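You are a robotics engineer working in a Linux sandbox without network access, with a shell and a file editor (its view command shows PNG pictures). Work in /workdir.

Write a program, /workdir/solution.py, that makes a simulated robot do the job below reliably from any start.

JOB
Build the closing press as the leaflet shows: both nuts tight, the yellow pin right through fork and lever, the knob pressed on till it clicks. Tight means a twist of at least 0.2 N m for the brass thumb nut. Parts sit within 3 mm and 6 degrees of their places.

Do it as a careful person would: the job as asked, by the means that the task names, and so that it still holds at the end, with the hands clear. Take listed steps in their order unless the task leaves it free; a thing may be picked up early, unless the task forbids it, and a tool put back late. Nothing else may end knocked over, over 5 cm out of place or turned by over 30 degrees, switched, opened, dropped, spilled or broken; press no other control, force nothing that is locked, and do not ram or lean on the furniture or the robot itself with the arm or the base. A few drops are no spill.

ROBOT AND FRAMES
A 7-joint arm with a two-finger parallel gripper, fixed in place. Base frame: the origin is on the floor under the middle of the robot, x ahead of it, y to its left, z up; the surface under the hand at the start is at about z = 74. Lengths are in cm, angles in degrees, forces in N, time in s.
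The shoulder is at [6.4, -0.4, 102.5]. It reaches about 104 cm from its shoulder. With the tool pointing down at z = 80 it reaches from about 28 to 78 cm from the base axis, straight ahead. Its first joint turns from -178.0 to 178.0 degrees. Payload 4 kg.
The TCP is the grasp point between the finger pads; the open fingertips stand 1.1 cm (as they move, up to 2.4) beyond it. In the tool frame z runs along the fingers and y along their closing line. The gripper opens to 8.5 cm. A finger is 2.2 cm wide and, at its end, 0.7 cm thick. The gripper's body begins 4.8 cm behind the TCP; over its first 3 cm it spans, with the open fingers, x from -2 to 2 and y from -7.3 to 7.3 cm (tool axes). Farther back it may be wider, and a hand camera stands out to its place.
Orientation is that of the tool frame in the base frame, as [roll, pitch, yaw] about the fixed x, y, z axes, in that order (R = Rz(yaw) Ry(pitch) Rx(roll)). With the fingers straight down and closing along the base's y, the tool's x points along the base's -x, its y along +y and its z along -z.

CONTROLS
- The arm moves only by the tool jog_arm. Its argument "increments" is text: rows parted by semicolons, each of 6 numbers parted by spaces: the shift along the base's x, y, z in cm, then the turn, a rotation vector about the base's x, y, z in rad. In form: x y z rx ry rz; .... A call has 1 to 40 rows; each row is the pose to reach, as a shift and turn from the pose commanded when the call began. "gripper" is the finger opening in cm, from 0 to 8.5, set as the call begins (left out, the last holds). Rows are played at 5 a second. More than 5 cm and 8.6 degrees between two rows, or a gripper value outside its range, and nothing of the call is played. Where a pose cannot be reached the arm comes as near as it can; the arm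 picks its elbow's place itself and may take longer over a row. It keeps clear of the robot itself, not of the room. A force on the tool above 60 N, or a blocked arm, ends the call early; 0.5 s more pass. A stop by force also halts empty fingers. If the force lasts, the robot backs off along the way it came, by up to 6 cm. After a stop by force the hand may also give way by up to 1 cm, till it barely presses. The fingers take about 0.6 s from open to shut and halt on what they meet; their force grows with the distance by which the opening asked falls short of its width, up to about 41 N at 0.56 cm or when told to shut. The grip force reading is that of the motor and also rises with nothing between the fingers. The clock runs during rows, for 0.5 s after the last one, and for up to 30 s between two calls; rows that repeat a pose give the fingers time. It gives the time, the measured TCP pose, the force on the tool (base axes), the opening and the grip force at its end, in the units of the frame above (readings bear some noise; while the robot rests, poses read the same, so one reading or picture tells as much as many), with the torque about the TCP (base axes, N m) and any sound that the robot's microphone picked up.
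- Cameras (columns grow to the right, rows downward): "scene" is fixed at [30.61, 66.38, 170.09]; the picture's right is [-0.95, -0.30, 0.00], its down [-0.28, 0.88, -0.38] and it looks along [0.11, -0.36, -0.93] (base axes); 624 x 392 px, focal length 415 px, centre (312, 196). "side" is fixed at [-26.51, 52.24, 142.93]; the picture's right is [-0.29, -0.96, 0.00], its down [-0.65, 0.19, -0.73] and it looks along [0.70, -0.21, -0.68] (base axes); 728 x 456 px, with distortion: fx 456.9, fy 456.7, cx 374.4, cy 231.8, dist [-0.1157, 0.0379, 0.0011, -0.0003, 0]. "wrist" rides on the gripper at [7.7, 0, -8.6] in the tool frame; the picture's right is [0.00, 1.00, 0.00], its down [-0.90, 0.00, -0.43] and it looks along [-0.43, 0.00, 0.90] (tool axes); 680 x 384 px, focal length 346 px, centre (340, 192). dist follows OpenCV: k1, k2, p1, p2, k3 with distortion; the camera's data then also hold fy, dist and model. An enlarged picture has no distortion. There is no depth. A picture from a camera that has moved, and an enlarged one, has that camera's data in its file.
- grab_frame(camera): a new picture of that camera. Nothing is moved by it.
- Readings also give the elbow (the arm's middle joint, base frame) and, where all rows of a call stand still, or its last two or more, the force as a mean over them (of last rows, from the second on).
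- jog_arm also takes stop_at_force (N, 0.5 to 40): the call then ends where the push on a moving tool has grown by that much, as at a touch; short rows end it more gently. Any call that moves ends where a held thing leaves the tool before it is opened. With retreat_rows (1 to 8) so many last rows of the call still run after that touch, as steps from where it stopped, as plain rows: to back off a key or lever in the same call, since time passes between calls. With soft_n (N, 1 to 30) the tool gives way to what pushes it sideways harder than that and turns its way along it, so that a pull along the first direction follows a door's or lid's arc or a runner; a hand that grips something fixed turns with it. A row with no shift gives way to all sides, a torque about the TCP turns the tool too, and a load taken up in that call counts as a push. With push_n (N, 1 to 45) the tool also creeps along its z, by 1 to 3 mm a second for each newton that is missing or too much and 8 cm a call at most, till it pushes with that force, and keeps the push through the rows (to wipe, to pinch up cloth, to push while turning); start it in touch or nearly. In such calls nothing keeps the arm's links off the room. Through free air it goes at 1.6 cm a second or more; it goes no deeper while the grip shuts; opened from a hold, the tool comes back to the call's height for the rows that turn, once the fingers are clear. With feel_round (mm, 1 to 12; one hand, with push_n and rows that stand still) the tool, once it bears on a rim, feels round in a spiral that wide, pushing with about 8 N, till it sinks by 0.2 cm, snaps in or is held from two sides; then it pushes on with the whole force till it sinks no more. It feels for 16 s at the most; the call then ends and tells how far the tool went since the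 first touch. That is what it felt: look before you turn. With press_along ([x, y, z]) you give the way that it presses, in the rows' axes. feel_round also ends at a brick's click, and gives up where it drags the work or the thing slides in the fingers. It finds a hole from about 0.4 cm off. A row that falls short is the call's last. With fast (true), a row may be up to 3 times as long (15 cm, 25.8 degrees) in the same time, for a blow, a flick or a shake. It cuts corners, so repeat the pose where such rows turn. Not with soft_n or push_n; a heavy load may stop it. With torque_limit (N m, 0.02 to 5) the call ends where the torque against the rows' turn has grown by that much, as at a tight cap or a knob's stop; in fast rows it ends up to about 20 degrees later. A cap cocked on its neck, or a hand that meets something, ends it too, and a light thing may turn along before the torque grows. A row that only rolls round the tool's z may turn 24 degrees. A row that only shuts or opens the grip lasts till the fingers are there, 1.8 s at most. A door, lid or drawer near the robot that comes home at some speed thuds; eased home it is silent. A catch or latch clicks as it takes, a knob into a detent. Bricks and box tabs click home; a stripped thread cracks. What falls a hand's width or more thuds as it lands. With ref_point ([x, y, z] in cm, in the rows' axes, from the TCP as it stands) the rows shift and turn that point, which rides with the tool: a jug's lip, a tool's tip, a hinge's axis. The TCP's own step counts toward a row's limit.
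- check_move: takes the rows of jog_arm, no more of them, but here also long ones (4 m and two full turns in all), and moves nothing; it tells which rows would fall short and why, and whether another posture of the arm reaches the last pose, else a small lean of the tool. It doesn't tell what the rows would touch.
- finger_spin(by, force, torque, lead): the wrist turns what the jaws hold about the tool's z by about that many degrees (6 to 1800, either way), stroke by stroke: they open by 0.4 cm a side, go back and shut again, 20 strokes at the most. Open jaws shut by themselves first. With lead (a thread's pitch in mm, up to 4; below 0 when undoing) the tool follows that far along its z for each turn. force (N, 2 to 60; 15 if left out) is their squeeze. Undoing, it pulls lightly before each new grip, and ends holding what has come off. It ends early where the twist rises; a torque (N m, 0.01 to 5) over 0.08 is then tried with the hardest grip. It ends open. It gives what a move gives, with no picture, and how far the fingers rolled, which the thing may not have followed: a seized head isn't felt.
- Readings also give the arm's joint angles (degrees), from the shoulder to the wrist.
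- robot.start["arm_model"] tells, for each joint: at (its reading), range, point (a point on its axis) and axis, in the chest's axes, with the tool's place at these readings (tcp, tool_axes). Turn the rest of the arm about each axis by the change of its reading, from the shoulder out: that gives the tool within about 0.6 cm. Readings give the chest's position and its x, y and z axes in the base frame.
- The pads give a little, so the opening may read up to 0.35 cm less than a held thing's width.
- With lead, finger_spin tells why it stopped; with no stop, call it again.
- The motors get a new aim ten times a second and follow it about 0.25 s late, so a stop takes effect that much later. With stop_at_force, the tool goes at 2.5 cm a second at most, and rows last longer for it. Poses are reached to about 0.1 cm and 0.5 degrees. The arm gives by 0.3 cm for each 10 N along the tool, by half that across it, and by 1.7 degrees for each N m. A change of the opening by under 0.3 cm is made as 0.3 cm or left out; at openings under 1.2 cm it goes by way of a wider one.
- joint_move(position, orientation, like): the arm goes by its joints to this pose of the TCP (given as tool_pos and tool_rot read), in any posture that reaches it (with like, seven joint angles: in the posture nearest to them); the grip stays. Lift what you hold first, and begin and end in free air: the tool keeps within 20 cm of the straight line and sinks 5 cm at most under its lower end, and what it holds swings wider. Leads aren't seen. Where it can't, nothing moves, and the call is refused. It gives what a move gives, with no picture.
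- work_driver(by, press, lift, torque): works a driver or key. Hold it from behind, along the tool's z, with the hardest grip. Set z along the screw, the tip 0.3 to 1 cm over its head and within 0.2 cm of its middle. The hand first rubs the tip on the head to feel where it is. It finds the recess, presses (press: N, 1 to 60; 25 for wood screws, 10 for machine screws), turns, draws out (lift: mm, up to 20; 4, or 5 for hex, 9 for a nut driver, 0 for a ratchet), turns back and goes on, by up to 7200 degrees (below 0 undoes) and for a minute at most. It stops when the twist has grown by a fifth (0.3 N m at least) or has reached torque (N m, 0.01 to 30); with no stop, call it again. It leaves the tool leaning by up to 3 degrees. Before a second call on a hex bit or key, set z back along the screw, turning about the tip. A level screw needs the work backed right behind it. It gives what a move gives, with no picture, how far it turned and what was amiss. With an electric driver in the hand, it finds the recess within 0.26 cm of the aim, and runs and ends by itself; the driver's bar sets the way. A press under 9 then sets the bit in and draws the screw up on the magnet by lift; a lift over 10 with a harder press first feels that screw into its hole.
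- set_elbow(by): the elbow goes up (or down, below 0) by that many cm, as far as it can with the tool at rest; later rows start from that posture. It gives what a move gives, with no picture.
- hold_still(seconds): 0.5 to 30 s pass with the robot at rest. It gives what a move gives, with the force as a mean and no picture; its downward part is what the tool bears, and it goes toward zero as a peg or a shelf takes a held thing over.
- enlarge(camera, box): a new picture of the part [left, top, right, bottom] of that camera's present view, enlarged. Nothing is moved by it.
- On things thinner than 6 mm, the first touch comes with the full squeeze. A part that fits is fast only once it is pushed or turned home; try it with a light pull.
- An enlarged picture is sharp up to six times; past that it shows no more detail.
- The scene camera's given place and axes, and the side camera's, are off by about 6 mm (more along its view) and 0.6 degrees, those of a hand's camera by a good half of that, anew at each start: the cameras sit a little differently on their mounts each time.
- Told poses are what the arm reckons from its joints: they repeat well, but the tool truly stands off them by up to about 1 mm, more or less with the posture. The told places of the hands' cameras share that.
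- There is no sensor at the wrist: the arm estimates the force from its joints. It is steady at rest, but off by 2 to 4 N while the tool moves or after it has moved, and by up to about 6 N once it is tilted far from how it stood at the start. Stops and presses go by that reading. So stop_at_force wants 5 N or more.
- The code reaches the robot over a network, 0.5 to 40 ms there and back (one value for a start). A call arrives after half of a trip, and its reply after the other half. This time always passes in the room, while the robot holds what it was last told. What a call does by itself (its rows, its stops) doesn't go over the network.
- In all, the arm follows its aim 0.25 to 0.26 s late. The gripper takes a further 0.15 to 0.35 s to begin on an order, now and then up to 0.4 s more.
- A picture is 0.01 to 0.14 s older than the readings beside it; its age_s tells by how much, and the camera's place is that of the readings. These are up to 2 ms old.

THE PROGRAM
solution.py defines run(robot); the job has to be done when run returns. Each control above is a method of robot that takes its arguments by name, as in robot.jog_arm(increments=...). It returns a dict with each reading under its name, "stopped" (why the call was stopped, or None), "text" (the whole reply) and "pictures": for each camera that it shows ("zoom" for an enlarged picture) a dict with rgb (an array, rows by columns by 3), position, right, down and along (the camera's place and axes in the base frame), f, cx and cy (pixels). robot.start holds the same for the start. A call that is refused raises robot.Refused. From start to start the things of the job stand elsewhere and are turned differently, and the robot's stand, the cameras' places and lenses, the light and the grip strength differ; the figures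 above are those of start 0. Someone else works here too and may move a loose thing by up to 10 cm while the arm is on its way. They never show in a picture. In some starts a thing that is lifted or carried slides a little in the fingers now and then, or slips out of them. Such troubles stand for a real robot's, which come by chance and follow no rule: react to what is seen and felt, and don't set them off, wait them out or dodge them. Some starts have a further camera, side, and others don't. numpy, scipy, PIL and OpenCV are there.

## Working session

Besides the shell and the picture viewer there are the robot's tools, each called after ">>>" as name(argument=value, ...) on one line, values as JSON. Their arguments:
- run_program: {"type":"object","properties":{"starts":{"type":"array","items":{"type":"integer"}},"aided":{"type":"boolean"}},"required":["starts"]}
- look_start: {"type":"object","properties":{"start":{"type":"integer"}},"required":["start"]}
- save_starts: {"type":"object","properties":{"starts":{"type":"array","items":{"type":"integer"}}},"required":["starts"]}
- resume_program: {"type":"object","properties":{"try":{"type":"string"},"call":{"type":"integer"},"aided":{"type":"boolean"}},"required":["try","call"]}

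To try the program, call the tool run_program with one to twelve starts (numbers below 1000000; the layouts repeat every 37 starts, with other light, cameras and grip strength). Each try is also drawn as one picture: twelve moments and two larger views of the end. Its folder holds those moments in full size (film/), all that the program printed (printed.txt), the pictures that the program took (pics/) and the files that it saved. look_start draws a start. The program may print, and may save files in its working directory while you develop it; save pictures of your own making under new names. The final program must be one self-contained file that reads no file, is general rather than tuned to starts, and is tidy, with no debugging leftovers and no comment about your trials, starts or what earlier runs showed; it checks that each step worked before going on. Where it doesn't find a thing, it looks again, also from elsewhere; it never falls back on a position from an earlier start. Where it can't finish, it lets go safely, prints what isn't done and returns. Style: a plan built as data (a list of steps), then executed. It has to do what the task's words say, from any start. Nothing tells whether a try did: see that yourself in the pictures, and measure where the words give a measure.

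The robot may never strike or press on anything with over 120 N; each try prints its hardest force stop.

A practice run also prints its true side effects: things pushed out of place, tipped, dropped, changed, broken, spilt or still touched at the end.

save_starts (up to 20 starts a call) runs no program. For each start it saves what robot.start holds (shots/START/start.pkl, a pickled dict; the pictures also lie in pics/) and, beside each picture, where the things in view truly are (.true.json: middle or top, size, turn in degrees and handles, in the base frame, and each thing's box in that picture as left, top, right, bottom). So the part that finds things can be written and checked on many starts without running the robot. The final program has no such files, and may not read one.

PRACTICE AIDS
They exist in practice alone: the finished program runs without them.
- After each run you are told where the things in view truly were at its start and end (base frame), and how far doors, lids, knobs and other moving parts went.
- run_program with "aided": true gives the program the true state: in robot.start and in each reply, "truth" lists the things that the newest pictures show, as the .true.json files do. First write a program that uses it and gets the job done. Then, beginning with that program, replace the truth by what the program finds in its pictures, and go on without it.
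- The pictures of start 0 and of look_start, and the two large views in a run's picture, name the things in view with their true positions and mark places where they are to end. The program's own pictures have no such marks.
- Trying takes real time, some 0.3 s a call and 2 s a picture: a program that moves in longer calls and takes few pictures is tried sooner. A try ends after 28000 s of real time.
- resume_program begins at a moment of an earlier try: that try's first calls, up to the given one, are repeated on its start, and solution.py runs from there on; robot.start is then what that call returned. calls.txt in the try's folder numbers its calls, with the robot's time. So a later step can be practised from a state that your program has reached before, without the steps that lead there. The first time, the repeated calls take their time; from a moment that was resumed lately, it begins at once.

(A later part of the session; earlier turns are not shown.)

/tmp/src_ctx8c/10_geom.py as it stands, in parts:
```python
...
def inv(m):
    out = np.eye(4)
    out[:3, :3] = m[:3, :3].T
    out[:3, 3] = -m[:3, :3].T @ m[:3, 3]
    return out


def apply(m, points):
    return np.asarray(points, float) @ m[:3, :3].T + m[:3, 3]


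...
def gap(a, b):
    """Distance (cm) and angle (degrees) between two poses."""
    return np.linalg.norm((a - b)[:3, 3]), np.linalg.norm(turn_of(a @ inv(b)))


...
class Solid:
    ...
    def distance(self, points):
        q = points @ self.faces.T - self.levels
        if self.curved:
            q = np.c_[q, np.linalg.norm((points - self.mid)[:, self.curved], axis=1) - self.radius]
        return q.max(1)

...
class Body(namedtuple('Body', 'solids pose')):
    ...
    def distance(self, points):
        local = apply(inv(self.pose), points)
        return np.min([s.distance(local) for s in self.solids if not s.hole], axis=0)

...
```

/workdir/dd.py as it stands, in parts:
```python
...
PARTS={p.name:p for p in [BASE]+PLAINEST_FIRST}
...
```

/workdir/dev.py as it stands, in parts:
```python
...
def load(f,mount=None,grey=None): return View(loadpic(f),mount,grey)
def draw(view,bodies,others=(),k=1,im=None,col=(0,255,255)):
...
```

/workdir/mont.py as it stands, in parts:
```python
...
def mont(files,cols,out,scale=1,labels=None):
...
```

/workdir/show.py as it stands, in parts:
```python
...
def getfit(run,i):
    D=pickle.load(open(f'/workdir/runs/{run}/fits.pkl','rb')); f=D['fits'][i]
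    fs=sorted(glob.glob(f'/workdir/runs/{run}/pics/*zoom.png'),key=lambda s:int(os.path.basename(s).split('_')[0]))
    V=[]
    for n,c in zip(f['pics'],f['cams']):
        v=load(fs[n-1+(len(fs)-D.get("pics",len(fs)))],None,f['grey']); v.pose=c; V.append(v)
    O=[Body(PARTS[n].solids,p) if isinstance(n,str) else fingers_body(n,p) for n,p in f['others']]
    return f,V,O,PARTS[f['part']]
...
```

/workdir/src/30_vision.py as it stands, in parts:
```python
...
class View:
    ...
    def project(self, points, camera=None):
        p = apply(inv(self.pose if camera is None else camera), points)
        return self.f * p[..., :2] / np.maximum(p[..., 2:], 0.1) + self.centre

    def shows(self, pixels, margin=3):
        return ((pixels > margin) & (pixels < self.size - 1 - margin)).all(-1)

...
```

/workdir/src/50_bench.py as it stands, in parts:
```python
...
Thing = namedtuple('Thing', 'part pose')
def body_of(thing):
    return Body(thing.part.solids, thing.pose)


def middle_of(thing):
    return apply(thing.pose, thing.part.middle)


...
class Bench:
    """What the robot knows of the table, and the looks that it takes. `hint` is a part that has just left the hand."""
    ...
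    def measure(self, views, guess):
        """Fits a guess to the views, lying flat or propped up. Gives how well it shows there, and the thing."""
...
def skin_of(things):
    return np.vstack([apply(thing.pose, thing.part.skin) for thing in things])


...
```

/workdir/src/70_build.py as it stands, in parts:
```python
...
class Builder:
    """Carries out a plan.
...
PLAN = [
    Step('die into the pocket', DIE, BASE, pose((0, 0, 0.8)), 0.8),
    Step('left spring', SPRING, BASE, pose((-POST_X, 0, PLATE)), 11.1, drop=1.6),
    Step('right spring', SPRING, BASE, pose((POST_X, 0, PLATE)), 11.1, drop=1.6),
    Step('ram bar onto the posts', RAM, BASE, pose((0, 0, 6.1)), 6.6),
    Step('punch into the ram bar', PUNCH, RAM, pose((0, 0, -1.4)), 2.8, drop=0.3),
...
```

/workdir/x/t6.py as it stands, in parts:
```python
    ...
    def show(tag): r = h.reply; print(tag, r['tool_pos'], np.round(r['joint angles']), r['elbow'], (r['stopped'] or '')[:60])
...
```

```bash
cd /workdir && sed -n 128,185p src/70_build.py; cat sub.py; cat dl.sh; cat t_cl.py; cat x/log.py; cat x/drop3.py; cat res.sh
```

```text
            if grip and (grip.cost < 2 * AWKWARD or step.name in self.shifted_for):
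                self.take(thing, grip)
                return inv(self.host(step).pose) @ grip.seat
            self.shift(step, thing, around)
        raise Trouble(f'the {step.part.name} cannot be gripped for its seat')

    def shift(self, step, thing, around):
        """Rolls an awkward part upright, carries it to a free place or drags it. Tells whether it was carried."""
        self.shifted_for.add(step.name)
        if path := best_roll(thing, around, self.table):
            self.roll(thing, path)
            return False
        if lifting_cost(thing, around, self.table) < np.inf:
            for place, there in self.bench.clearings(thing.part):
                if grip := self.grip_for_clearing(step, thing, around, place, there):
                    self.take(thing, grip)
                    self.set_down(grip.seat)
                    return True
        self.drag(thing, around)
        return False

    def grip_for_clearing(self, step, thing, around, place, there):
        """A grip that lays the part on a free place: as near to its usual rest as can be, and ready to be taken on."""
        part, nearer = thing.part, []

        def seat_effort(tool, width):
            return effort(shifted(tool, 0.1 * Z), width, there, self.table) + abs(twist_and_lean(tool)[1][1])

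        def grip_for(places, lying=thing, beside=around):
            seats = [seat for at in places for seat in variants(part, at, 180)]
            return best_grip(lying, beside, seats, seat_effort, self.table) if seats else None

        def is_ready(laid):
            return (self.grip_for_seat(step, laid, there) or best_roll(laid, there, self.table)
                    or grip_for(nearer, laid, there))

        for rest in sorted(part.rests + part.tips, key=lambda rest: off_usual(part, rest)):
            places = [place @ pose(turn=yaw * Z) @ rest for yaw in range(0, 360, 30)]
            places = [at for at in places if clearance(apply(at, part.skin), there).min() > 0.7]
            grip = grip_for(places)
            if grip and (part.fold or not on_end(rest)):
                grip = grip_for([at for at in places if is_ready(Thing(part, at))]) or grip
            if grip:
                return grip
            nearer += places
        return None

    def hover(self, thing, tool, width):
        """Goes over a tool pose at the thing and looks once more. Gives the pose, put right for what it sees."""
        hand, part = self.hand, thing.part
        rise = (min(skin_of([thing])[:, 2].max() - lowest(tool, width), 3) + 1.8) * Z
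        hand.travel(shifted(tool, rise), gripper=width and width + PLAY)
        view, others = hand.close_up(skin_of([thing]), 1.2), self.in_the_way()
        turn = 0 if on_end(thing.pose) and not part.fold else 2
        fit = better(*(fit_body([view], body_of(thing), spread, others, pivot=pose(middle_of(thing)))
                       for spread in ((0.15, 0.15, 0, 0, 0, turn), (0.45, 0.45, 0.1, 0, 0, 2 * turn))), part)
        if fit.score + min(colour_share([view], Body(part.solids, fit.pose), others), 0.35) < 0.68:
            raise Trouble(f'the {part.name} is no longer where it was')
def sub(f,a,b):
    f='/workdir/'+f; s=open(f).read(); assert s.count(a)==1,(f,s.count(a),a); open(f,'w').write(s.replace(a,b))
def cut(f,a,e,b=''):
    f='/workdir/'+f; s=open(f).read(); i=s.index(a); j=s.index(e,i+1) if e else len(s); open(f,'w').write(s[:i]+b+s[j:])
G,M,V,S,H,B,R,U,L=['src/10_geom.py','src/20_models.py','src/30_vision.py','src/35_spot.py','src/40_hand.py','src/50_bench.py','src/60_grip.py','src/70_build.py','x/log.py']
#!/bin/bash
# dl.sh PREFIX: drops and what followed
for d in runs/$1*; do echo "== $(basename $d)"; grep "^DONE\|^DROPPED\|^FOUND\|TROUBLE\|GAVE\|^DRAG\|^STAGE" $d/log.txt | python3 -c "
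import sys,re,itertools
out=[];cur=[]
for l in sys.stdin:
    l=l.strip()
    if l.startswith('DONE'):
        if any(c.startswith('DROP') or 'slipped' in c for c in cur): out.append(cur+['ok'])
        cur=[]; continue
    if 'test drop' in l: continue
    m=re.match(r'FOUND .*?(\[.*?\]) (\d+) (?:truth-fit (\[.*?\]) tilt (\S+))?',l)
    if m:
        if cur: cur.append('@'+re.sub(r'[. ]+',' ',m[1])+m[2]+'/'+str(m[4]))
        continue
    l=re.sub(r'^DROPPED (.*?) \[.*',r'DROP \1',l); l=re.sub(r'^(STAGE|DRAG) .*(None)$',r'\1-none',l); l=re.sub(r'^(STAGE|DRAG) .*',r'\1',l); l=l.replace('TROUBLE the ','')
    cur.append(l[:45])
if cur: out.append(cur)
for c in out: print('  ',' '.join(k+(f'x{len(g)}' if len(g)>1 else '') for k,g in ((k,list(g)) for k,g in itertools.groupby(c)))[:${2:-330}])
"; done
"""t_cl.py RUN STEP: offline clearings() and their grips on the first scan of that step"""
from dd import *
import show
run,step=sys.argv[1],int(sys.argv[2]); st=PLAN[step]; part=st.part
t=open(f'runs/{run}/log.txt').read(); m=re.search(rf'^STEP {step} .*?^STAGE',t,re.S|re.M)[0]
f,EV,O,_=show.getfit(run,int(re.findall(r' fit(\d+) measure',m)[-2])); n=f['pics'][-1]
V=[view(run,n+1+k) for k in range(12)]
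d=pickle.load(open(f'runs/{run}/state_{step}.pkl','rb')); th=lambda L:[Thing(PARTS[n],p) for n,p in L]
b=Bench(None); b.frame=d['frame']; b.built=th(d['built']); thing=Thing(part,f['fit'][0]); b.loose=[thing]+[o for o in th(d['loose']) if o.part is not part]; b.scan=lambda:V
u=Builder.__new__(Builder); u.plan=PLAN; u.bench=b; around=b.obstacles(EV,thing)
for place,there in b.clearings(part):
    g=u.grip_for_clearing(st,thing,around,place,there); nxt=g and u.grip_for_seat(st,Thing(part,g.seat),there)
    print(apply(inv(b.frame),place[:3,3])[:2],g and (round(g.cost),round(yaw_of(inv(b.frame)@g.seat))),'then',nxt and round(nxt.cost))
import pickle as _pickle, sys as _sys, time as _time, traceback as _tb
np.set_printoptions(precision=2, suppress=True, linewidth=200)
_log = open('log.txt', 'w', buffering=1)
_S = dict(calls=0, pics=0, fits=[], builder=None, truth=None)
def note(*a):
    print(*[np.round(x, 3) if isinstance(x, (float, np.ndarray)) else x for x in a], file=_log)
_KIND = {'brass die': DIE, 'ram bar': RAM, 'black punch': PUNCH, 'blue bridge': BRIDGE, 'push rod': ROD, 'steel lever': LEVER,
         'yellow pivot pin': PIN, 'return spring': SPRING, 'red spacer': SPACER, 'black ball knob': KNOB, 'brass thumb nut': NUT, 'pin rack': RACK}
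_CENTRE = {'die': (0, 0, 1.1), 'ram bar': (0, 0, .7), 'punch': (0, 0, 1.9), 'bridge': (0, 1.75, 2.5), 'push rod': (0, 0, 1.95), 'lever': (0, -5.25, 1.35),
           'pin': (0, 0, 1.9), 'spring': (0, 0, 2.25), 'spacer': (0, 0, 1.05), 'knob': (0, 0, 1.25), 'thumb nut': (0, 0, .75), 'rack': (0, 0, 1.15)}
def _truth_of(part, at):
    c = apply(at, _CENTRE[part.name]); T = [t for t in _S['truth'] or [] if _KIND.get(t['name']) is part]
    if not T: return ''
    t = min(T, key=lambda t: np.linalg.norm(c - t['centre']))
    T = _S['builder'].hand.tool
    if _S['builder'].held and _S['builder'].held.part is part: return f"inhand err {T[:3, :3].T @ (t['centre'] - c)} at {apply(inv(T), t['centre']).round(2)} tilt {t.get('tilt')}"
    return f"truth-fit {np.round(t['centre'] - c, 2)} tilt {t.get('tilt')} yaw {t.get('yaw')}"
class _Robot:
    def __init__(s, r): s.r = r; s.start = r.start; s.Refused = r.Refused
    def __getattr__(s, n):
        def f(**k):
            r = getattr(s.r, n)(**k); _S['calls'] += 1
            if r.get('truth'): _S['truth'] = r['truth']
            if n == 'enlarge': _S['pics'] += 1
            elif n != 'check_move':
                who = '<'.join(fr.name for fr in _tb.extract_stack()[-2:-7:-1] if fr.name not in ('jog', 'move', 'call', 'run', 'f', '_run', '_do_step', '_advance', 'reach'))
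                extra = {a: (np.round(b, 2).tolist()) for a, b in k.items() if a not in ('increments', 'like', 'orientation', 'press_along')}
                std = ('stopped', 'text', 'time_s', 'tool_pos', 'tool_rot', 'wrist_force', 'moment', 'width', 'grasp_force', 'joint angles', 'elbow', 'truth', 'pictures', 'chest position', 'chest axes', 'mean force', "joints allow a turn about the tool's z of")
                odd = {a: b for a, b in r.items() if a not in std and not a.startswith('stopped in')}
                if ('look' not in who and 'travel' not in who) or r['stopped'] or r.get('heard') or abs(r['joint angles'][2]) > 60:
                    note(f"  #{_S['calls']} t{r['time_s']:.0f} {n if n != 'jog_arm' else ''} {who} {extra or ''} p{r['tool_pos']} F{r['wrist_force']} w{r['width']} q3={r['joint angles'][2]:.0f} q7={r['joint angles'][6]:.0f}", (r['stopped'] or '').replace("the force on the tool changed by as much as was asked; the commanded pose now lies on the row's line, as far along as the tool got", 'touch'), odd or '')
            return r
        return f
_View_init = View.__init__
def _vi(s, *a, **k): _View_init(s, *a, **k); s.number = _S['pics']
View.__init__ = _vi
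_fit_body = fit_body
def _name(solids): return next((p for p in [BASE] + PLAINEST_FIRST if p.solids is solids), None)
def fit_body(views, body, spread, others=(), rounds=2, pivot=None):
    fit = _fit_body(views, body, spread, others, rounds, pivot)
    who = _sys._getframe(1).f_code.co_name; who = _sys._getframe(2).f_code.co_name if who == '<genexpr>' else who; part = _name(body.solids)
    if views and who != 'calibrate' and not any(fr.name in ('candidates', 'likeliest') for fr in _tb.extract_stack()[-6:]):
        pv = pose(body.pose[:3, 3]) if pivot is None else pivot; d = inv(pv) @ fit.pose @ inv(body.pose) @ pv
        note(f" fit{len(_S['fits'])} {who} {part and part.name} score {fit.score:.2f} n{fit.count} d{d[:3, 3].round(2)} r{turn_of(d).round(1)}", _truth_of(part, fit.pose) if part and part is not BASE else '')
        _S['fits'].append(dict(who=who, part=part and part.name, pics=[v.number for v in views], cams=[v.pose for v in views], grey=views[0].grey, pose=body.pose, spread=spread, pivot=pivot, fit=tuple(fit),
                               others=[((_name(o.solids).name if _name(o.solids) else _S['builder'].hand.opening), o.pose) for o in others]))
    return fit
_B_init = Builder.__init__
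def _bi(s, r, p): _B_init(s, r, p); _S['builder'] = s
Builder.__init__ = _bi
_best = best_grip
def best_grip(thing, around, *a):
    t = _time.process_time(); g = _best(thing, around, *a)
    who = _sys._getframe(2).f_code.co_name
    if who not in ('fetch', 'shift', 'keep_in_reach'): return g
    if g: note(' grip', who, thing.part.name, 'cost %.0f' % g.cost, 'pick', np.hstack(twist_and_lean(g.tool))[:3].round(), 'place', np.hstack(twist_and_lean(g.seat @ inv(g.in_hand)))[:3].round(), 'r', np.linalg.norm((g.tool[:3, 3] - SHOULDER_AT)[:2]), len(around), 'cpu', _time.process_time() - t)
    else: note(' no grip', who, thing.part.name); _pickle.dump((thing.part.name, thing.pose, around), open('nogrip.pkl', 'wb'))
    return g
_T_init = Trouble.__init__
def _ti(s, *a): note('TROUBLE', *a); Exception.__init__(s, *a)
Trouble.__init__ = _ti
_PARTS = {p.name: p for p in [BASE] + PLAINEST_FIRST}
def _dump(b, tag):
    th = lambda L: [(t.part.name, t.pose) for t in L]
    _pickle.dump(dict(call=_S['calls'], frame=b.bench.frame, built=th(b.bench.built), loose=th(b.bench.loose), mount=b.hand.mount, grey=b.hand.grey, ceiling=b.hand.ceiling, aim=b.hand.aim,
                      held=b.held and th([b.held]), width=b.hand.holding), open(f'state_{tag}.pkl', 'wb'))
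def _restore(b, run, tag):
    d = _pickle.load(open(f'/workdir/runs/{run}/state_{tag}.pkl', 'rb')); th = lambda L: [Thing(_PARTS[n], p) for n, p in L]
    b.bench.frame, b.bench.built, b.bench.loose = d['frame'], th(d['built']), th(d['loose'])
    b.hand.mount, b.hand.grey, b.hand.ceiling, b.hand.aim = d['mount'], d['grey'], d['ceiling'], d['aim']
    b.held = d['held'] and th(d['held'])[0]; b.hand.holding = b.held and d['width']; _S['calls'] = d['call']
_do = Builder.do
def _do_step(b, step):
    index = [s is step for s in PLAN].index(True)
    note('STEP', index, step.name, 'call', _S['calls']); _dump(b, index); _do(b, step); _dump(b, index + 1); note('DONE', index, 'call', _S['calls'])
Builder.do = _do_step
_G_init = GiveUp.__init__
def _gi(s, *a): note('GAVE UP', *a); Exception.__init__(s, *a)
GiveUp.__init__ = _gi
_drag = best_drag
def best_drag(thing, around, table):
    w = _drag(thing, around, table); note('DRAG', thing.part.name, w and w[1]); return w
_adv = Builder.advance
def _advance(s, *a, **k):
    r = _adv(s, *a, **k); note('left', r); return r
Builder.advance = _advance
_sits = sits_at
def sits_at(found, seated, play):
    r = _sits(found, seated, play); note('verdict', r, middle_of(found) - middle_of(seated), gap(found.pose, seated.pose)[1]); return r
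_gfc = Builder.grip_for_clearing
def _gfc2(s, step, thing, around, place, there):
    note('STAGE', thing.part.name, apply(inv(s.bench.frame), place[:3, 3])); t = _time.process_time(); g = _gfc(s, step, thing, around, place, there)
    note(' clearing grip', g and ('cost %.0f' % g.cost, np.hstack(twist_and_lean(g.tool))[:3].round(), np.hstack(twist_and_lean(g.seat @ inv(g.in_hand)))[:3].round(), 'tilt', round(angle_between(thing.pose[:3, 2], Z)), round(angle_between(g.seat[:3, 2], Z))), 'cpu', _time.process_time() - t); return g
Builder.grip_for_clearing = _gfc2
_run = run
def run(robot):
    t = _time.time()
    try: _run(_Robot(robot))
    except (Trouble, GiveUp) as e: print('Trouble', e); note('GAVE UP', e)
    except Exception as e: note('CRASH', _tb.format_exc()); raise SystemExit(f'crash: {e!r}') from None
    finally:
        b = _S['builder']
        _pickle.dump(dict(pics=_S["pics"], fits=_S["fits"], frame=b.bench.frame, mount=b.hand.mount), open('fits.pkl', 'wb'))
        print('real', round(_time.time() - t), 'cpu', round(_time.process_time()), 'pics', _S['pics'])
_travel = Hand.travel
_D = dict(rng=None, count={})
def _tr(hand, goal, **k):
    b = _S['builder']; index = len(b.bench.built) - 1
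    if _D['rng'] is None: _D['rng'] = np.random.default_rng(int(abs(hand.robot.start['tool_pos'][0]) * 100) + SEED)
    rng = _D['rng']
    if b.held and _sys._getframe(2).f_code.co_name == 'line_up' and _D['count'].get(index, 0) < 2 and rng.random() < CHANCE[index]:
        _D['count'][index] = _D['count'].get(index, 0) + 1; path = hand.route(goal); n = int(rng.integers(1, max(len(path) - 3, 2)))
        hand.jog(path[:n]); width, hand.holding = hand.holding, None
        hand.jog(path[n:n + 3], gripper=WIDE_OPEN); hand.holding = width; hand.opening = 0
        note('DROPPED', b.held.part.name, apply(inv(b.bench.frame), middle_of(b.carried())).round(0))
        raise Trouble('test drop')
    return _travel(hand, goal, **k)
Hand.travel = _tr
_find = Builder.find
def _find2(b, part):
    r = _find(b, part); note('FOUND', part.name, apply(inv(b.bench.frame), middle_of(r[0])).round(0), round(angle_between(r[0].pose[:3, 2], Z)), _truth_of(*r[0])); return r
Builder.find = _find2
#!/bin/bash
# res.sh RUN FROM TO [extra files]: build a program that goes on from step FROM of that run
cd /workdir; echo "RUN, FROM, TO = '$1', $2, $3" > x/arg.py; r=$1; f=$2; shift 3; ./build.sh x/log.py x/arg.py x/res.py "$@" >/dev/null
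python3 -c "import pickle; print('call', pickle.load(open('runs/$r/state_$f.pkl','rb'))['call'])"
```

```bash
cd /workdir && ./dl.sh 048 2>&1 | cut -c1-200 | head -90; ls runs | tail -14
```

```text
== 048_start122
   die is no longer where it was @[26 1 1 ]0/0 DROP die @[23 3 1 ]0/0 DRAG @[24 3 1 ]0/0 ok
   DROP spring @[-8 6 1 ]90/90 DRAG @[-9 7 1 ]90/90 ok
   DROP spring @[ 24 -10 2 ]0/0 ok
   DROP ram bar @[-14 -8 1 ]0/0 DRAG-none fingers have no room at the ram bar @[-14 -8 1 ]0/0 DRAG-none fingers have no room at the ram bar @[-14 -8 1 ]0/0 fingers met something on the way to the ram 
== 048_start123
   DROP spring @[12 10 1 ]90/90 STAGE @[ -0 -14 2 ]0/180 ok
   DROP ram bar @[-11 -18 1 ]0/180 STAGE @[-16 -8 1 ]0/180 ok
   DROP spacer @[ 5 -23 1 ]0/0 ok
   DROP spacer @[-18 9 1 ]0/0 ok
   DROP thumb nut GAVE UP the thumb nut is not to be seen
== 048_start124
   DROP punch ok
   spacer is no longer where it was @[15 12 1 ]0/0 DROP spacer @[4 7 1 ]0/0 ok
   part slipped out of the fingers @[ 24 -11 2 ]0/0 ok
   DROP thumb nut @[-5 -8 1 ]0/0 ok
   DROP thumb nut @[30 15 1 ]0/0 ok
== 048_start125
   DROP ram bar @[ 2 10 2 ]90/90 STAGE @[ 5 -11 2 ]90/90 STAGE @[23 -8 1 ]90/90 STAGE @[ 5 -11 2 ]90/90 STAGE @[23 -8 2 ]90/90 STAGE ram bar cannot be gripped for its seat @[ 4 -11 2 ]90/90 STAGE @[23
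== 048_start126
   part slipped out of the fingers @[ 1 -10 1 ]0/0 part slipped out of the fingers @[ 0 -9 1 ]0/0 DROP die @[ -8 -12 1 ]180/180 STAGE @[-30 -20 1 ]90/90 STAGE @[-24 -12 1 ]0/0 ok
   DROP punch @[ 2 11 1 ]80/80 STAGE part slipped out of the fingers @[1 9 2 ]180/180 STAGE @[-20 -3 1 ]80/80 STAGE @[-25 -10 2 ]0/0 DROP punch @[-9 -1 1 ]93/99 DRAG @[-9 -2 2 ]80/97 STAGE fingers mis
   DROP spacer @[ 2 -23 1 ]0/0 ok
   GAVE UP the spacer is not to be seen
== 048_start127
   DROP spring @[-8 10 1 ]90/90 STAGE @[-30 -20 1 ]90/90 ok
   DROP ram bar @[-13 -6 1 ]0/0 ok
   DROP spacer @[-12 3 1 ]0/0 DROP spacer @[-12 1 1 ]90/90 STAGE @[-20 -6 1 ]90/90 ok
   DROP spacer @[-18 -7 1 ]0/180 DROP spacer @[-18 -7 1 ]0/180 ok
   DROP thumb nut @[ 1 -1 12 ]180/180 DRAG @[ 1 -9 1 ]180/180 STAGE @[ 19 -16 1 ]90/90 ok
   STAGE @[ 18 -17 2 ]0/0 DROP push rod @[ 1 -1 13 ]0/0 ok
   DROP lever @[ 3 -10 1 ]90/90 STAGE @[-18 -13 1 ]90/90 @[-18 -13 1 ]1/0 DROP lever @[ -1 -12 1 ]90/90 STAGE @[-18 -13 1 ]90/90 @[-20 -13 1 ]90/90 fingers met something on the way to the lever @[-20 
   STAGE @[-13 -17 1 ]83/13 DROP pin GAVE UP the pin is not to be seen
== 048_start128
   DRAG @[ 6 -8 1 ]0/0 @[ 9 -2 1 ]97/28 DRAG @[10 -3 1 ]83/13 @[ 9 10 1 ]0/0 DROP die @[ 9 11 1 ]0/0 ok
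   DROP spring @[-13 6 2 ]0/0 ok
   DROP ram bar @[ 6 -8 1 ]0/0 DRAG @[ 6 -9 1 ]0/0 ok
   DROP spacer @[-22 3 1 ]0/0 ok
   DROP knob @[ -2 -10 1 ]0/0 ok
== 048_start129
   DROP ram bar @[-13 -8 1 ]90/90 STAGE @[ 5 -14 1 ]0/0 DROP ram bar @[ 7 -19 1 ]0/0 ok
   DROP bridge @[10 1 4 ]9/9 fingers met something on the way to the bridg @[10 1 4 ]9/9 fingers met something on the way to the bridg @[10 1 4 ]9/9 fingers met something on the way to the bridg @[10 
== 048_start130
   DROP thumb nut @[-19 1 1 ]180/180 STAGE @[-23 -10 1 ]90/90 STAGE @[-18 -2 1 ]45/46 DROP thumb nut @[-28 3 1 ]90/90 DRAG @[-27 3 1 ]45/46 STAGE @[-23 -10 1 ]45/46 ok
   DROP thumb nut @[-14 9 1 ]0/0 ok
   DROP pin @[26 -1 1 ]83/8 DROP pin @[11 4 1 ]83/165 STAGE @[-23 -16 1 ]83/167 ok
== 048_start131
   DROP die @[ 7 -7 2 ]90/145 STAGE die is no longer where it was @[ 6 -6 2 ]146/145 STAGE @[ 5 -15 1 ]90/90 part slipped out of the fingers @[14 -7 1 ]180/180 STAGE @[ 5 -12 1 ]90/90 ok
   DROP punch @[-13 -6 1 ]80/80 STAGE @[ 2 -14 2 ]0/0 ok
   spacer is no longer where it was @[-12 -25 1 ]0/0 part slipped out of the fingers @[-14 -19 1 ]0/0 ok
== 048_start132
   DROP die @[ 1 -0 3 ]0/0 DROP die @[-0 1 3 ]162/18 DRAG @[3 7 1 ]0/0 DRAG @[ 3 13 1 ]0/0 ok
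   DROP spring @[ 6 -7 2 ]0/0 ok
   DROP ram bar @[-15 -9 1 ]0/0 DROP ram bar @[ -7 -14 1 ]7/180 DRAG-none fingers have no room at the ram bar @[ -7 -14 1 ]7/180 DRAG-none fingers have no room at the ram bar @[ -7 -14 1 ]7/180 DRAG-n
== 048_start133
   DROP pin @[25 20 0 ]83/167 DROP pin @[15 10 1 ]83/125 DRAG @[14 9 0 ]83/13 STAGE @[-16 -17 1 ]83/34 ok
047_start120
047_start121
048_start122
048_start123
048_start124
048_start125
048_start126
048_start127
048_start128
048_start129
048_start130
048_start131
048_start132
048_start133
```

```bash
cd /workdir && cat dd.py; cat show.py | head -40; for r in 048_start122 048_start132; do grep -n "DROPPED ram" runs/$r/log.txt; done; awk '/DROPPED ram/{f=1} f' runs/048_start122/log.txt | cut -c1-190 | head -40
```

```text
"""helpers for drop-test runs: exams(run) -> list of dict(part, views, truth...)"""
from dev import *
import re, ast
PARTS={p.name:p for p in [BASE]+PLAINEST_FIRST}
_C={}
def info(run):
    if run not in _C:
        D=pickle.load(open(f'/workdir/runs/{run}/fits.pkl','rb'))
        D['files']=sorted(glob.glob(f'/workdir/runs/{run}/pics/*zoom.png'),key=lambda s:int(os.path.basename(s).split('_')[0]))
        D.setdefault('grey',[f['grey'] for f in D['fits'] if f['grey'] is not None][0]); _C[run]=D
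    return _C[run]
def view(run,n):
    D=info(run); return load(D['files'][n-1+len(D['files'])-D['pics']],D['mount'],D['grey'])
def exams(run,first_only=True):
    out=[];after=False
    for l in open(f'/workdir/runs/{run}/log.txt'):
        if l.startswith('DROPPED'): after=True
        m=re.match(r'EXAM (.*) pics (\d+) asked \[(.*?)\] found (.*) truth (.*)',l)
        if m and (after or not first_only):
            out.append(dict(run=run,part=m[1],pic=int(m[2]),asked=np.array(m[3].split(),float),found=ast.literal_eval(m[4]),truth=ast.literal_eval(m[5]))); after=False
    return out
def crop(v,p,cm=4,size=200):
    c=v.project(p); r=cm*v.scale(p); k=size/(2*r)
    M=np.array([[k,0,size/2-k*c[0]],[0,k,size/2-k*c[1]]]); return cv2.warpAffine(v.rgb[:,:,::-1],M,(size,size),flags=cv2.INTER_CUBIC)
def sheet(rows,f='/workdir/v/a.png'):
    w=max(sum(i.shape[1] for i in r) for r in rows)
    cv2.imwrite(f,np.vstack([np.pad(np.hstack(r),((0,0),(0,w-sum(i.shape[1] for i in r)),(0,0))) for r in rows]))
RUNS=lambda p:sorted(os.path.basename(d) for d in glob.glob(f'/workdir/runs/{p}*'))
"""show.py run idx... : overlays of logged fits"""
from dev import *
PARTS={p.name:p for p in [BASE]+PLAINEST_FIRST}
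def fingers_body(w,P):
    h=Hand.__new__(Hand); h.opening=w; h.tool=P; return h.fingers()
def getfit(run,i):
    D=pickle.load(open(f'/workdir/runs/{run}/fits.pkl','rb')); f=D['fits'][i]
    fs=sorted(glob.glob(f'/workdir/runs/{run}/pics/*zoom.png'),key=lambda s:int(os.path.basename(s).split('_')[0]))
    V=[]
    for n,c in zip(f['pics'],f['cams']):
        v=load(fs[n-1+(len(fs)-D.get("pics",len(fs)))],None,f['grey']); v.pose=c; V.append(v)
    O=[Body(PARTS[n].solids,p) if isinstance(n,str) else fingers_body(n,p) for n,p in f['others']]
    return f,V,O,PARTS[f['part']]
if __name__=='__main__':
    run=sys.argv[1]; ims=[];lab=[]
    for a in sys.argv[2:]:
        if '_' in a: run=a; continue
        f,V,O,part=getfit(run,int(a))
        for v in V: ims.append(draw(v,[Body(part.solids,f['fit'][0])],O)); lab.append(f"{run} {a} {f['who']} {f['fit'][1]:.2f}")
    mont(ims,3,'/workdir/v/a.png',1,lab)
258:DROPPED ram bar [-2. -1. 21.]
231:DROPPED ram bar [-14. -10.  21.]
263:DROPPED ram bar [-3. -1. 21.]
DROPPED ram bar [-2. -1. 21.]
TROUBLE test drop
  #265 t517  grip<let_go<recover<do {'gripper': 4.0} p[50.07, 2.96, 96.5] F[1.1, 2.8, -0.2] w4.05 q3=-8 q7=82  
  #266 t518  let_go<recover<do  p[50.1, 2.97, 99.0] F[-0.5, 1.6, -2.1] w4.05 q3=-8 q7=83  
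 fit129 host_in base score 0.96 n349 d[-0.1  -0.07  0.01] r[0. 0. 0.] 
 fit130 host_in base score 0.95 n406 d[ 0.05 -0.11 -0.01] r[ 0.  0. -0.] 
 fit131 inspect ram bar score 0.35 n728 d[-0.02 -0.    0.17] r[-0.6 -0.5  0.3] truth-fit [-8.22 14.02 -6.23] tilt 0 yaw -10.0
 fit132 inspect ram bar score 0.34 n727 d[-0.05  0.15 -0.3 ] r[ 0.4 -0.5  0.2] truth-fit [-8.06 14.05 -6.55] tilt 0 yaw -10.0
 fit133 inspect ram bar score 0.29 n730 d[ 0.03  0.14 -0.49] r[-0.1 -1.3 -3. ] truth-fit [-8.07 13.98 -7.16] tilt 0 yaw -10.0
 fit134 inspect ram bar score 0.27 n778 d[ 0.03  0.05 -0.18] r[ 0.1 -0.2  2.4] truth-fit [-8.17 13.97 -8.27] tilt 0 yaw -10.0
 fit135 inspect ram bar score 0.23 n798 d[-0.04  0.11 -0.25] r[ 0.  -1.6 -1. ] truth-fit [-8.11 14.05 -9.01] tilt 0 yaw -10.0
 fit136 inspect ram bar score 0.18 n850 d[-0.04  0.03  0.25] r[ 0.8 -1.9 -0.3] truth-fit [ -8.19  14.04 -10.31] tilt 0 yaw -10.0
 fit137 inspect ram bar score 0.20 n858 d[-0.02  0.13 -0.28] r[ 0.3 -0.2 -1. ] truth-fit [ -8.09  14.02 -10.58] tilt 0 yaw -10.0
 fit138 inspect ram bar score 0.20 n896 d[ 0.04 -0.12  0.2 ] r[ 1.8  1.5 -0.3] truth-fit [ -8.34  13.97 -11.86] tilt 0 yaw -10.0
 fit139 inspect ram bar score 0.17 n897 d[ 0.02  0.02 -0.25] r[0.4 1.2 0.3] truth-fit [ -8.19  13.99 -12.2 ] tilt 0 yaw -10.0
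 fit140 measure ram bar score 0.04 n447 d[-0.36  0.02 -0.  ] r[0.  0.  0.8] truth-fit [-6.96 11.51  0.05] tilt 0 yaw -10.0
 fit141 measure ram bar score 0.07 n621 d[-0.67 -0.08 -0.01] r[ 0.2 -6.3 -0.3] truth-fit [-6.65 11.61  0.06] tilt 0 yaw -10.0
 fit142 measure ram bar score 0.83 n608 d[-0.01  0.    0.  ] r[0. 0. 0.] truth-fit [ 0.01 -0.02  0.04] tilt 0 yaw -10.0
 fit143 measure ram bar score 0.81 n606 d[-0.02  0.04 -0.03] r[1.5 0.5 0.2] truth-fit [ 0.02 -0.06  0.07] tilt 0 yaw -10.0
 fit144 measure ram bar score 0.81 n952 d[-0.01 -0.    0.06] r[ 0.   0.  -0.1] truth-fit [ 0.02 -0.02 -0.02] tilt 0 yaw -10.0
 fit145 measure ram bar score 0.83 n941 d[ 0.   -0.01  0.1 ] r[-2.8  1.3 -0.2] truth-fit [ 0.01 -0.01 -0.06] tilt 0 yaw -10.0
 fit146 measure ram bar score 0.82 n955 d[-0.    0.    0.02] r[ 0.  0. -0.] truth-fit [ 0.02 -0.02 -0.04] tilt 0 yaw -10.0
 fit147 measure ram bar score 0.83 n941 d[ 0.01 -0.01  0.05] r[-2.8  1.2 -0.1] truth-fit [ 0.01 -0.01 -0.07] tilt 0 yaw -10.0
FOUND ram bar [-14.  -8.   1.] 0 truth-fit [ 0.02 -0.02 -0.02] tilt 0 yaw -10.0
 no grip fetch ram bar
 no grip shift ram bar
DRAG ram bar None
TROUBLE the fingers have no room at the ram bar
  #284 t553  let_go<recover<do  p[42.63, 14.83, 100.63] F[0.2, 0.4, -0.4] w8.53 q3=-12 q7=92  
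 fit148 measure ram bar score 0.81 n955 d[0.02 0.02 0.01] r[0. 0. 0.] truth-fit [-0.   -0.03 -0.03] tilt 0 yaw -10.0
 fit149 measure ram bar score 0.82 n953 d[0.02 0.01 0.06] r[-2.9  0.8 -0. ] truth-fit [-0.   -0.03 -0.08] tilt 0 yaw -10.0
FOUND ram bar [-14.  -8.   1.] 0 truth-fit [-0.   -0.03 -0.03] tilt 0 yaw -10.0
 no grip fetch ram bar
 no grip shift ram bar
DRAG ram bar None
TROUBLE the fingers have no room at the ram bar
  #291 t564  let_go<recover<do  p[42.86, 14.12, 100.71] F[0.0, 0.5, -0.4] w8.53 q3=22 q7=-88  
 fit150 measure ram bar score 0.82 n951 d[ 0.02 -0.02 -0.02] r[ 0.  0. -0.] truth-fit [-0.02 -0.02 -0.01] tilt 0 yaw -10.0
 fit151 measure ram bar score 0.82 n953 d[ 0.02 -0.02  0.  ] r[-3.4  1.  -0.1] truth-fit [-0.02 -0.01 -0.04] tilt 0 yaw -10.0
FOUND ram bar [-14.  -8.   1.] 0 truth-fit [-0.02 -0.02 -0.01] tilt 0 yaw -10.0
```

```bash
cd /workdir && cat > t_st.py <<'E'
"""t_st.py RUN STEP FITIDX: noted things near an examined part, and how well each shows in the exam views"""
from dd import *
import show
def setup(run,step,i):
    f,V,O,part=show.getfit(run,i)
    d=pickle.load(open(f'runs/{run}/state_{step}.pkl','rb')); th=lambda L:[Thing(PARTS[n],p) for n,p in L]
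    b=Bench(None); b.frame=d['frame']; b.built=th(d['built']); thing=Thing(part,f['fit'][0])
    b.loose=[thing]+[o for o in th(d['loose']) if o.part is not part]
    u=Builder.__new__(Builder); u.plan=PLAN; u.bench=b
    return u,b,thing,V
if __name__=='__main__':
    run,step,i=sys.argv[1],int(sys.argv[2]),int(sys.argv[3])
    u,b,thing,V=setup(run,step,i); ims=[]
    for o in b.loose[1:]:
        if gap(o.pose,thing.pose)[0]<20:
            s,fo=b.measure(V,o); print(o.part.name,apply(inv(b.frame),middle_of(o)).round(1),round(s,2),'moved',round(gap(fo.pose,o.pose)[0],2),'views',sum(bool(v.shows(v.project(middle_of(o)),-20)) for v in V),'sep',round(body_of(thing).distance(skin_of([o])).min(),2))
    mont([draw(v,[body_of(o) for o in b.loose if gap(o.pose,thing.pose)[0]<20],[]) for v in V],2,'/workdir/v/a.png',1,[str(k) for k in range(len(V))])
E
python3 t_st.py 048_start122 3 148; cp v/a.png v/b.png; awk '/DROPPED ram/{f++} f>1' runs/048_start132/log.txt | grep -n "measure ram\|FOUND" | sed -n 1,14p | cut -c1-150
```

```text
spacer [-14.   -6.2   1.1] 0 moved 0.07 views 3 sep -0.7
spacer [-16.7   8.3   1.1] 0.91 moved 0.05 views 2 sep 7.91
thumb nut [  4.  -11.9   0.8] 0.92 moved 0.04 views 2 sep 15.63
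thumb nut [-19.9  -6.1   0.7] 0.89 moved 0.14 views 3 sep 3.31
lever [ -1.4 -19.8   1.3] 0.77 moved 0.03 views 3 sep 6.69
17: fit135 measure ram bar score 0.44 n148 d[ 0.03  0.23 -0.01] r[ 0.   0.  -6.5] truth-fit [-11.74  -6.32   0.02] tilt 180 yaw -51.0
18: fit136 measure ram bar score 0.26 n225 d[-0.14  0.43 -0.2 ] r[-7.2 -2.9 -5.7] truth-fit [-11.57  -6.52   0.21] tilt 180 yaw -51.0
19: fit137 measure ram bar score 0.86 n715 d[0.01 0.01 0.04] r[ 0.  0. -0.] truth-fit [ 0.07 -0.   -0.1 ] tilt 180 yaw -51.0
20: fit138 measure ram bar score 0.87 n726 d[0.05 0.01 0.13] r[-1.3  0.7  0.1] truth-fit [ 0.03  0.   -0.19] tilt 180 yaw -51.0
21: fit139 measure ram bar score 0.74 n880 d[ 0.03 -0.01  0.04] r[ 0.   0.  -0.1] truth-fit [ 0.04  0.   -0.14] tilt 180 yaw -51.0
22: fit140 measure ram bar score 0.86 n802 d[-0.07 -0.07  0.01] r[-3.6  5.4  0. ] truth-fit [ 0.13  0.07 -0.1 ] tilt 180 yaw -51.0
23: fit141 measure ram bar score 0.85 n789 d[-0.    0.   -0.01] r[ 0.  0. -0.] truth-fit [ 0.14  0.07 -0.06] tilt 180 yaw -51.0
24: fit142 measure ram bar score 0.85 n798 d[0. 0. 0.] r[-0.3  0.2  0. ] truth-fit [ 0.13  0.07 -0.07] tilt 180 yaw -51.0
25:FOUND ram bar [ -7. -14.   1.] 7 truth-fit [ 0.13  0.07 -0.1 ] tilt 180 yaw -51.0
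31: fit143 measure ram bar score 0.83 n802 d[0.01 0.03 0.03] r[-0.  -0.  -0.2] truth-fit [ 0.12  0.04 -0.13] tilt 180 yaw -51.0
32: fit144 measure ram bar score 0.80 n808 d[0.   0.03 0.07] r[-1.1  0.8 -0.2] truth-fit [ 0.13  0.04 -0.17] tilt 180 yaw -51.0
33:FOUND ram bar [ -7. -14.   1.] 7 truth-fit [ 0.12  0.04 -0.13] tilt 180 yaw -51.0
39: fit145 measure ram bar score 0.85 n799 d[ 0.    0.02 -0.04] r[-0.  -0.   0.1] truth-fit [ 0.12  0.02 -0.09] tilt 180 yaw -51.0
40: fit146 measure ram bar score 0.83 n817 d[-0.    0.01 -0.03] r[-1.9  0.7  0.2] truth-fit [ 0.13  0.03 -0.1 ] tilt 180 yaw -51.0
```

View /workdir/v/b.png

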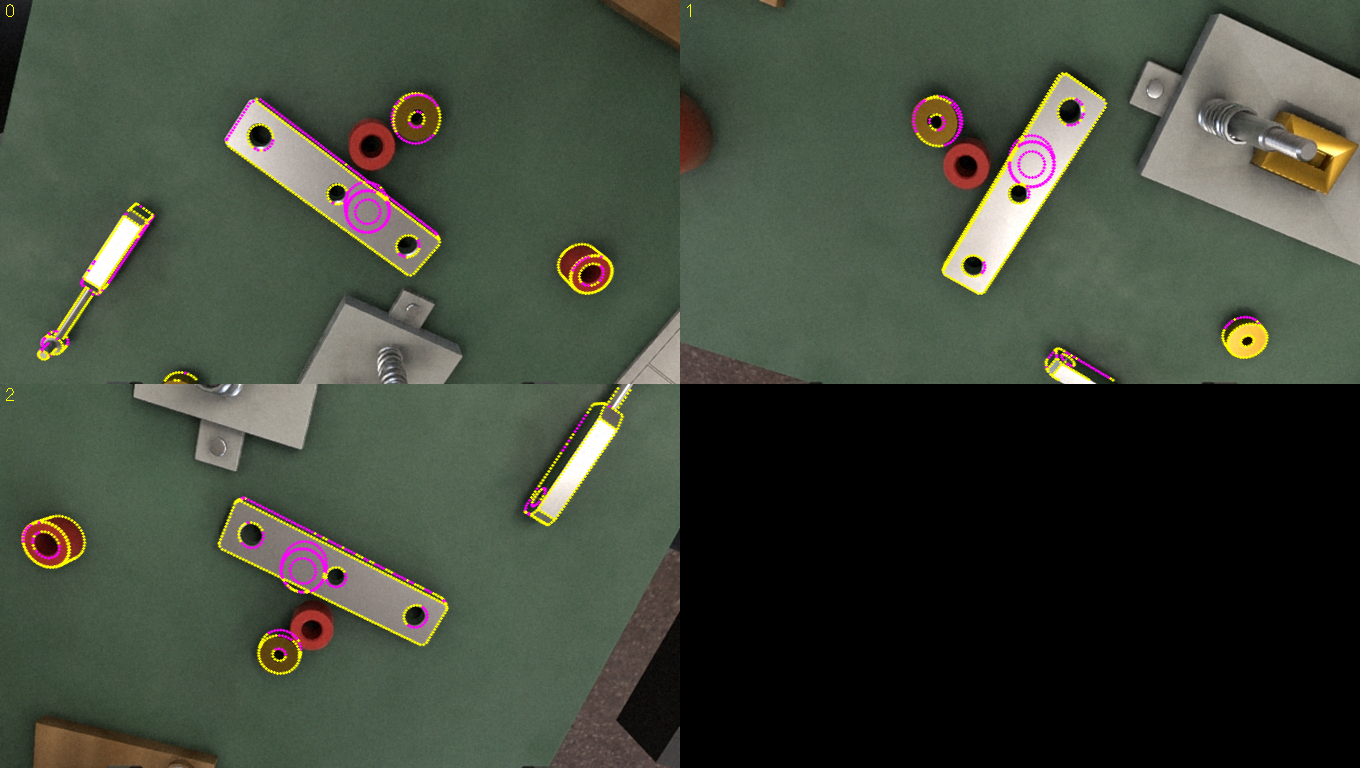

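```bash
cd /workdir && python3 t_st.py 048_start132 3 145
```

```text
spacer [  1.6 -20.7   1.2] 0.91 moved 0.36 views 3 sep 3.35
thumb nut [-8.3 -5.8  0.8] 0.95 moved 0.17 views 3 sep 4.88
thumb nut [-19.7  -3.7   0.8] 0.92 moved 0.14 views 2 sep 8.7
knob [ 10.6 -23.3   1.2] 0.81 moved 0.17 views 2 sep 11.06
lever [ -5.2 -15.    1.5] 0.25 moved 0.4 views 3 sep -0.69
```

View /workdir/v/a.png

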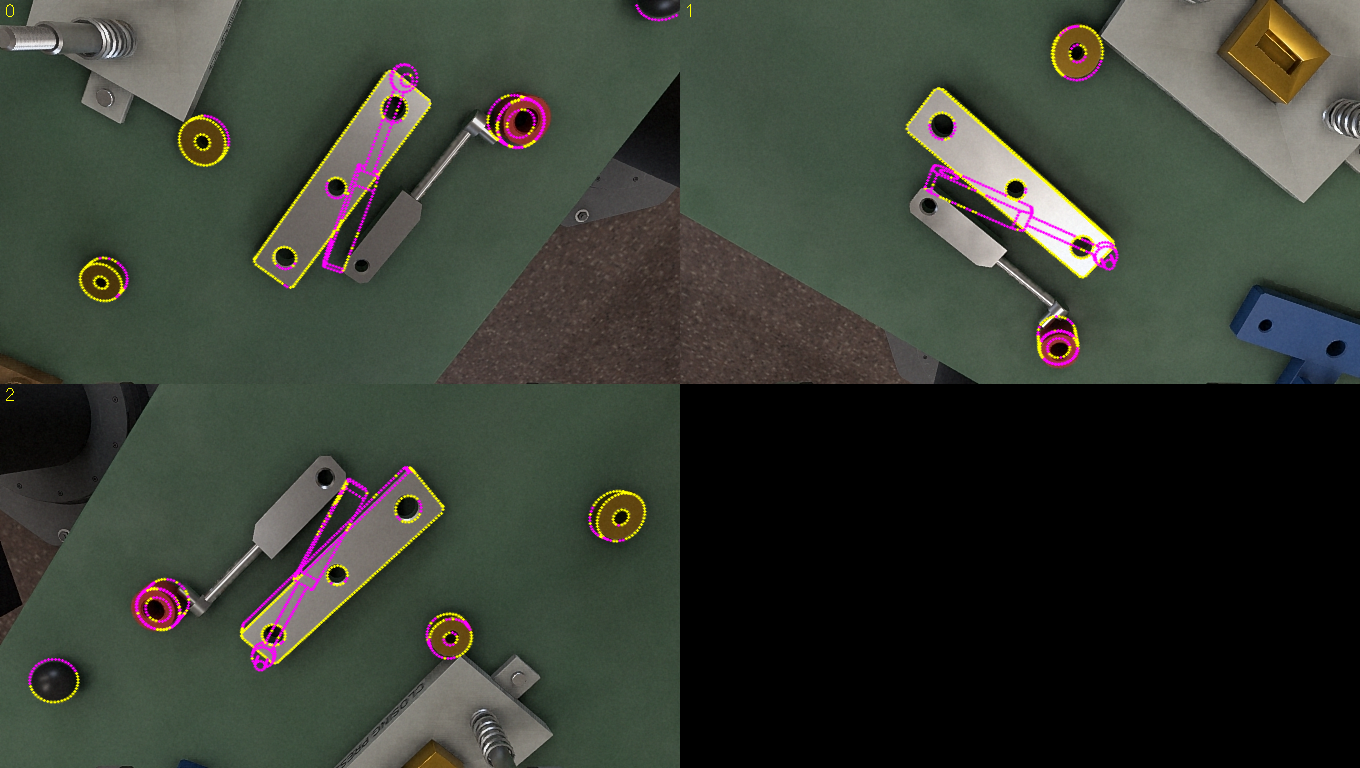

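```bash
cd /workdir && awk '/DROPPED bridge/{f=1} f' runs/048_start129/log.txt | grep -v "inspect\|host_in" | cut -c1-200 | sed -n 5,48p
```

```text
 fit150 measure bridge score 0.20 n520 d[-0.06  0.13 -0.  ] r[0.  0.  0.9] truth-fit [ 5.95 -3.75  1.33] tilt 9 yaw -2.0
 fit151 measure bridge score 0.25 n643 d[0.13 0.53 0.01] r[-3.8 -9.6  2.3] truth-fit [ 5.77 -4.15  1.32] tilt 9 yaw -2.0
 fit152 measure bridge score 0.64 n940 d[-0.01  0.01  0.03] r[ 0. -0. -0.] truth-fit [-0.01  0.05  0.63] tilt 9 yaw -2.0
 fit153 measure bridge score 0.89 n1021 d[ 0.03 -0.06  0.5 ] r[ 5.1 -0.6 -0.5] truth-fit [-0.05  0.12  0.17] tilt 9 yaw -2.0
 fit154 measure bridge score 0.92 n1156 d[-0.05  0.02  0.05] r[ 0.  0. -0.] truth-fit [0.01 0.1  0.12] tilt 9 yaw -2.0
 fit155 measure bridge score 0.92 n1162 d[-0.05  0.02  0.08] r[ 0.1  0.1 -0. ] truth-fit [0.01 0.1  0.09] tilt 9 yaw -2.0
FOUND bridge [10.  1.  4.] 9 truth-fit [0.01 0.1  0.12] tilt 9 yaw -2.0
 grip fetch bridge cost 86 pick [-53.  20.  15.] place [-107.   17.   -5.] r 53.84 12501 cpu 0.402
 fit156 hover bridge score 0.90 n337 d[0.01 0.02 0.  ] r[-0.  0.  0.] truth-fit [0.   0.08 0.12] tilt 9 yaw -2.0
 fit157 hover bridge score 0.93 n337 d[0.04 0.02 0.06] r[-0.  0.  0.] truth-fit [-0.03  0.08  0.06] tilt 9 yaw -2.0
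  #369 t731  hover<pinch<take  p[39.91, 41.79, 81.66] F[0.3, 0.2, -0.1] w4.64 q3=3 q7=-36  
  #370 t732  pinch<take<fetch {'stop_at_force': 7} p[39.96, 41.82, 81.63] F[2.2, -1.5, 2.2] w4.64 q3=3 q7=-36 stopped in row 3: touch 
TROUBLE the fingers met something on the way to the bridge
  #371 t733  let_go<recover<do  p[39.88, 41.82, 84.11] F[0.6, -1.7, 0.4] w4.64 q3=3 q7=-37  
 fit158 measure bridge score 0.92 n1159 d[-0.01  0.01  0.01] r[-0. -0. -0.] truth-fit [0.01 0.09 0.11] tilt 9 yaw -2.0
 fit159 measure bridge score 0.92 n1166 d[-0.01 -0.    0.02] r[ 0.3  0.2 -0.1] truth-fit [0.02 0.1  0.09] tilt 9 yaw -2.0
FOUND bridge [10.  1.  4.] 9 truth-fit [0.01 0.09 0.11] tilt 9 yaw -2.0
 grip fetch bridge cost 91 pick [127.  20.  15.] place [73. 17. -5.] r 53.84 12502 cpu 0.415
 fit160 hover bridge score 0.90 n377 d[0.02 0.03 0.  ] r[ 0.  -0.   0.1] truth-fit [-0.01  0.06  0.11] tilt 9 yaw -2.0
 fit161 hover bridge score 0.92 n381 d[0.02 0.03 0.06] r[0. 0. 0.] truth-fit [-0.01  0.06  0.05] tilt 9 yaw -2.0
  #380 t746  hover<pinch<take  p[39.92, 41.8, 81.68] F[1.4, 0.0, 0.6] w4.64 q3=-34 q7=125  
  #381 t747  pinch<take<fetch {'stop_at_force': 7} p[39.98, 41.85, 81.63] F[2.2, -2.2, 1.8] w4.64 q3=-35 q7=125 stopped in row 3: touch 
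TROUBLE the fingers met something on the way to the bridge
  #382 t748  let_go<recover<do  p[39.9, 41.83, 84.16] F[0.6, -1.2, -0.6] w4.64 q3=-35 q7=124  
 fit162 measure bridge score 0.91 n1158 d[ 0.01 -0.01  0.  ] r[ 0.  0. -0.] truth-fit [-0.    0.1   0.11] tilt 9 yaw -2.0
 fit163 measure bridge score 0.91 n1163 d[ 0.01 -0.01  0.01] r[ 0.3  0.1 -0. ] truth-fit [0.   0.11 0.1 ] tilt 9 yaw -2.0
FOUND bridge [10.  1.  4.] 9 truth-fit [-0.    0.1   0.11] tilt 9 yaw -2.0
 grip fetch bridge cost 117 pick [-53.  28.  21.] place [-107.   27.   -8.] r 53.974 12504 cpu 0.454
 fit164 hover bridge score 0.88 n346 d[ 0.01  0.02 -0.  ] r[-0.   0.   0.1] truth-fit [-0.01  0.08  0.11] tilt 9 yaw -2.0
 fit165 hover bridge score 0.91 n344 d[0.05 0.02 0.06] r[0. 0. 0.] truth-fit [-0.05  0.08  0.05] tilt 9 yaw -2.0
  #391 t762  hover<pinch<take  p[40.12, 41.84, 81.5] F[0.2, -0.1, 1.8] w4.64 q3=0 q7=-36  
  #392 t763  pinch<take<fetch {'stop_at_force': 7} p[40.19, 41.86, 81.32] F[0.8, -1.1, 0.2] w4.64 q3=-0 q7=-36 stopped in row 3: touch 
TROUBLE the fingers met something on the way to the bridge
  #393 t764  let_go<recover<do  p[40.14, 41.78, 83.83] F[0.0, -1.8, 0.2] w4.64 q3=-0 q7=-36  
 fit166 measure bridge score 0.91 n1163 d[0.01 0.   0.02] r[-0.  -0.  -0.1] truth-fit [-0.01  0.1   0.09] tilt 9 yaw -2.0
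 fit167 measure bridge score 0.91 n1164 d[ 0.01 -0.    0.03] r[ 0.2  0.1 -0.1] truth-fit [-0.01  0.1   0.08] tilt 9 yaw -2.0
FOUND bridge [10.  1.  4.] 9 truth-fit [-0.01  0.1   0.09] tilt 9 yaw -2.0
 grip fetch bridge cost 86 pick [-54.  16.  12.] place [-107.   12.   -4.] r 53.775 12504 cpu 0.457
 fit168 hover bridge score 0.94 n333 d[-0.02  0.    0.  ] r[0.  0.  0.1] truth-fit [0.01 0.09 0.09] tilt 9 yaw -2.0
 fit169 hover bridge score 0.95 n332 d[0.   0.   0.04] r[-0.   0.   0.1] truth-fit [-0.01  0.1   0.05] tilt 9 yaw -2.0
  #402 t781  hover<pinch<take  p[39.78, 41.78, 81.81] F[0.9, -0.7, -0.8] w4.64 q3=2 q7=-38  
  #403 t782  pinch<take<fetch {'stop_at_force': 7} p[39.81, 41.83, 81.81] F[1.0, -0.9, 0.3] w4.64 q3=4 q7=-37 stopped in row 3: touch 
TROUBLE the fingers met something on the way to the bridge
  #404 t784  let_go<recover<do  p[39.76, 41.84, 84.31] F[-0.4, -2.3, -0.2] w4.64 q3=4 q7=-38  
```

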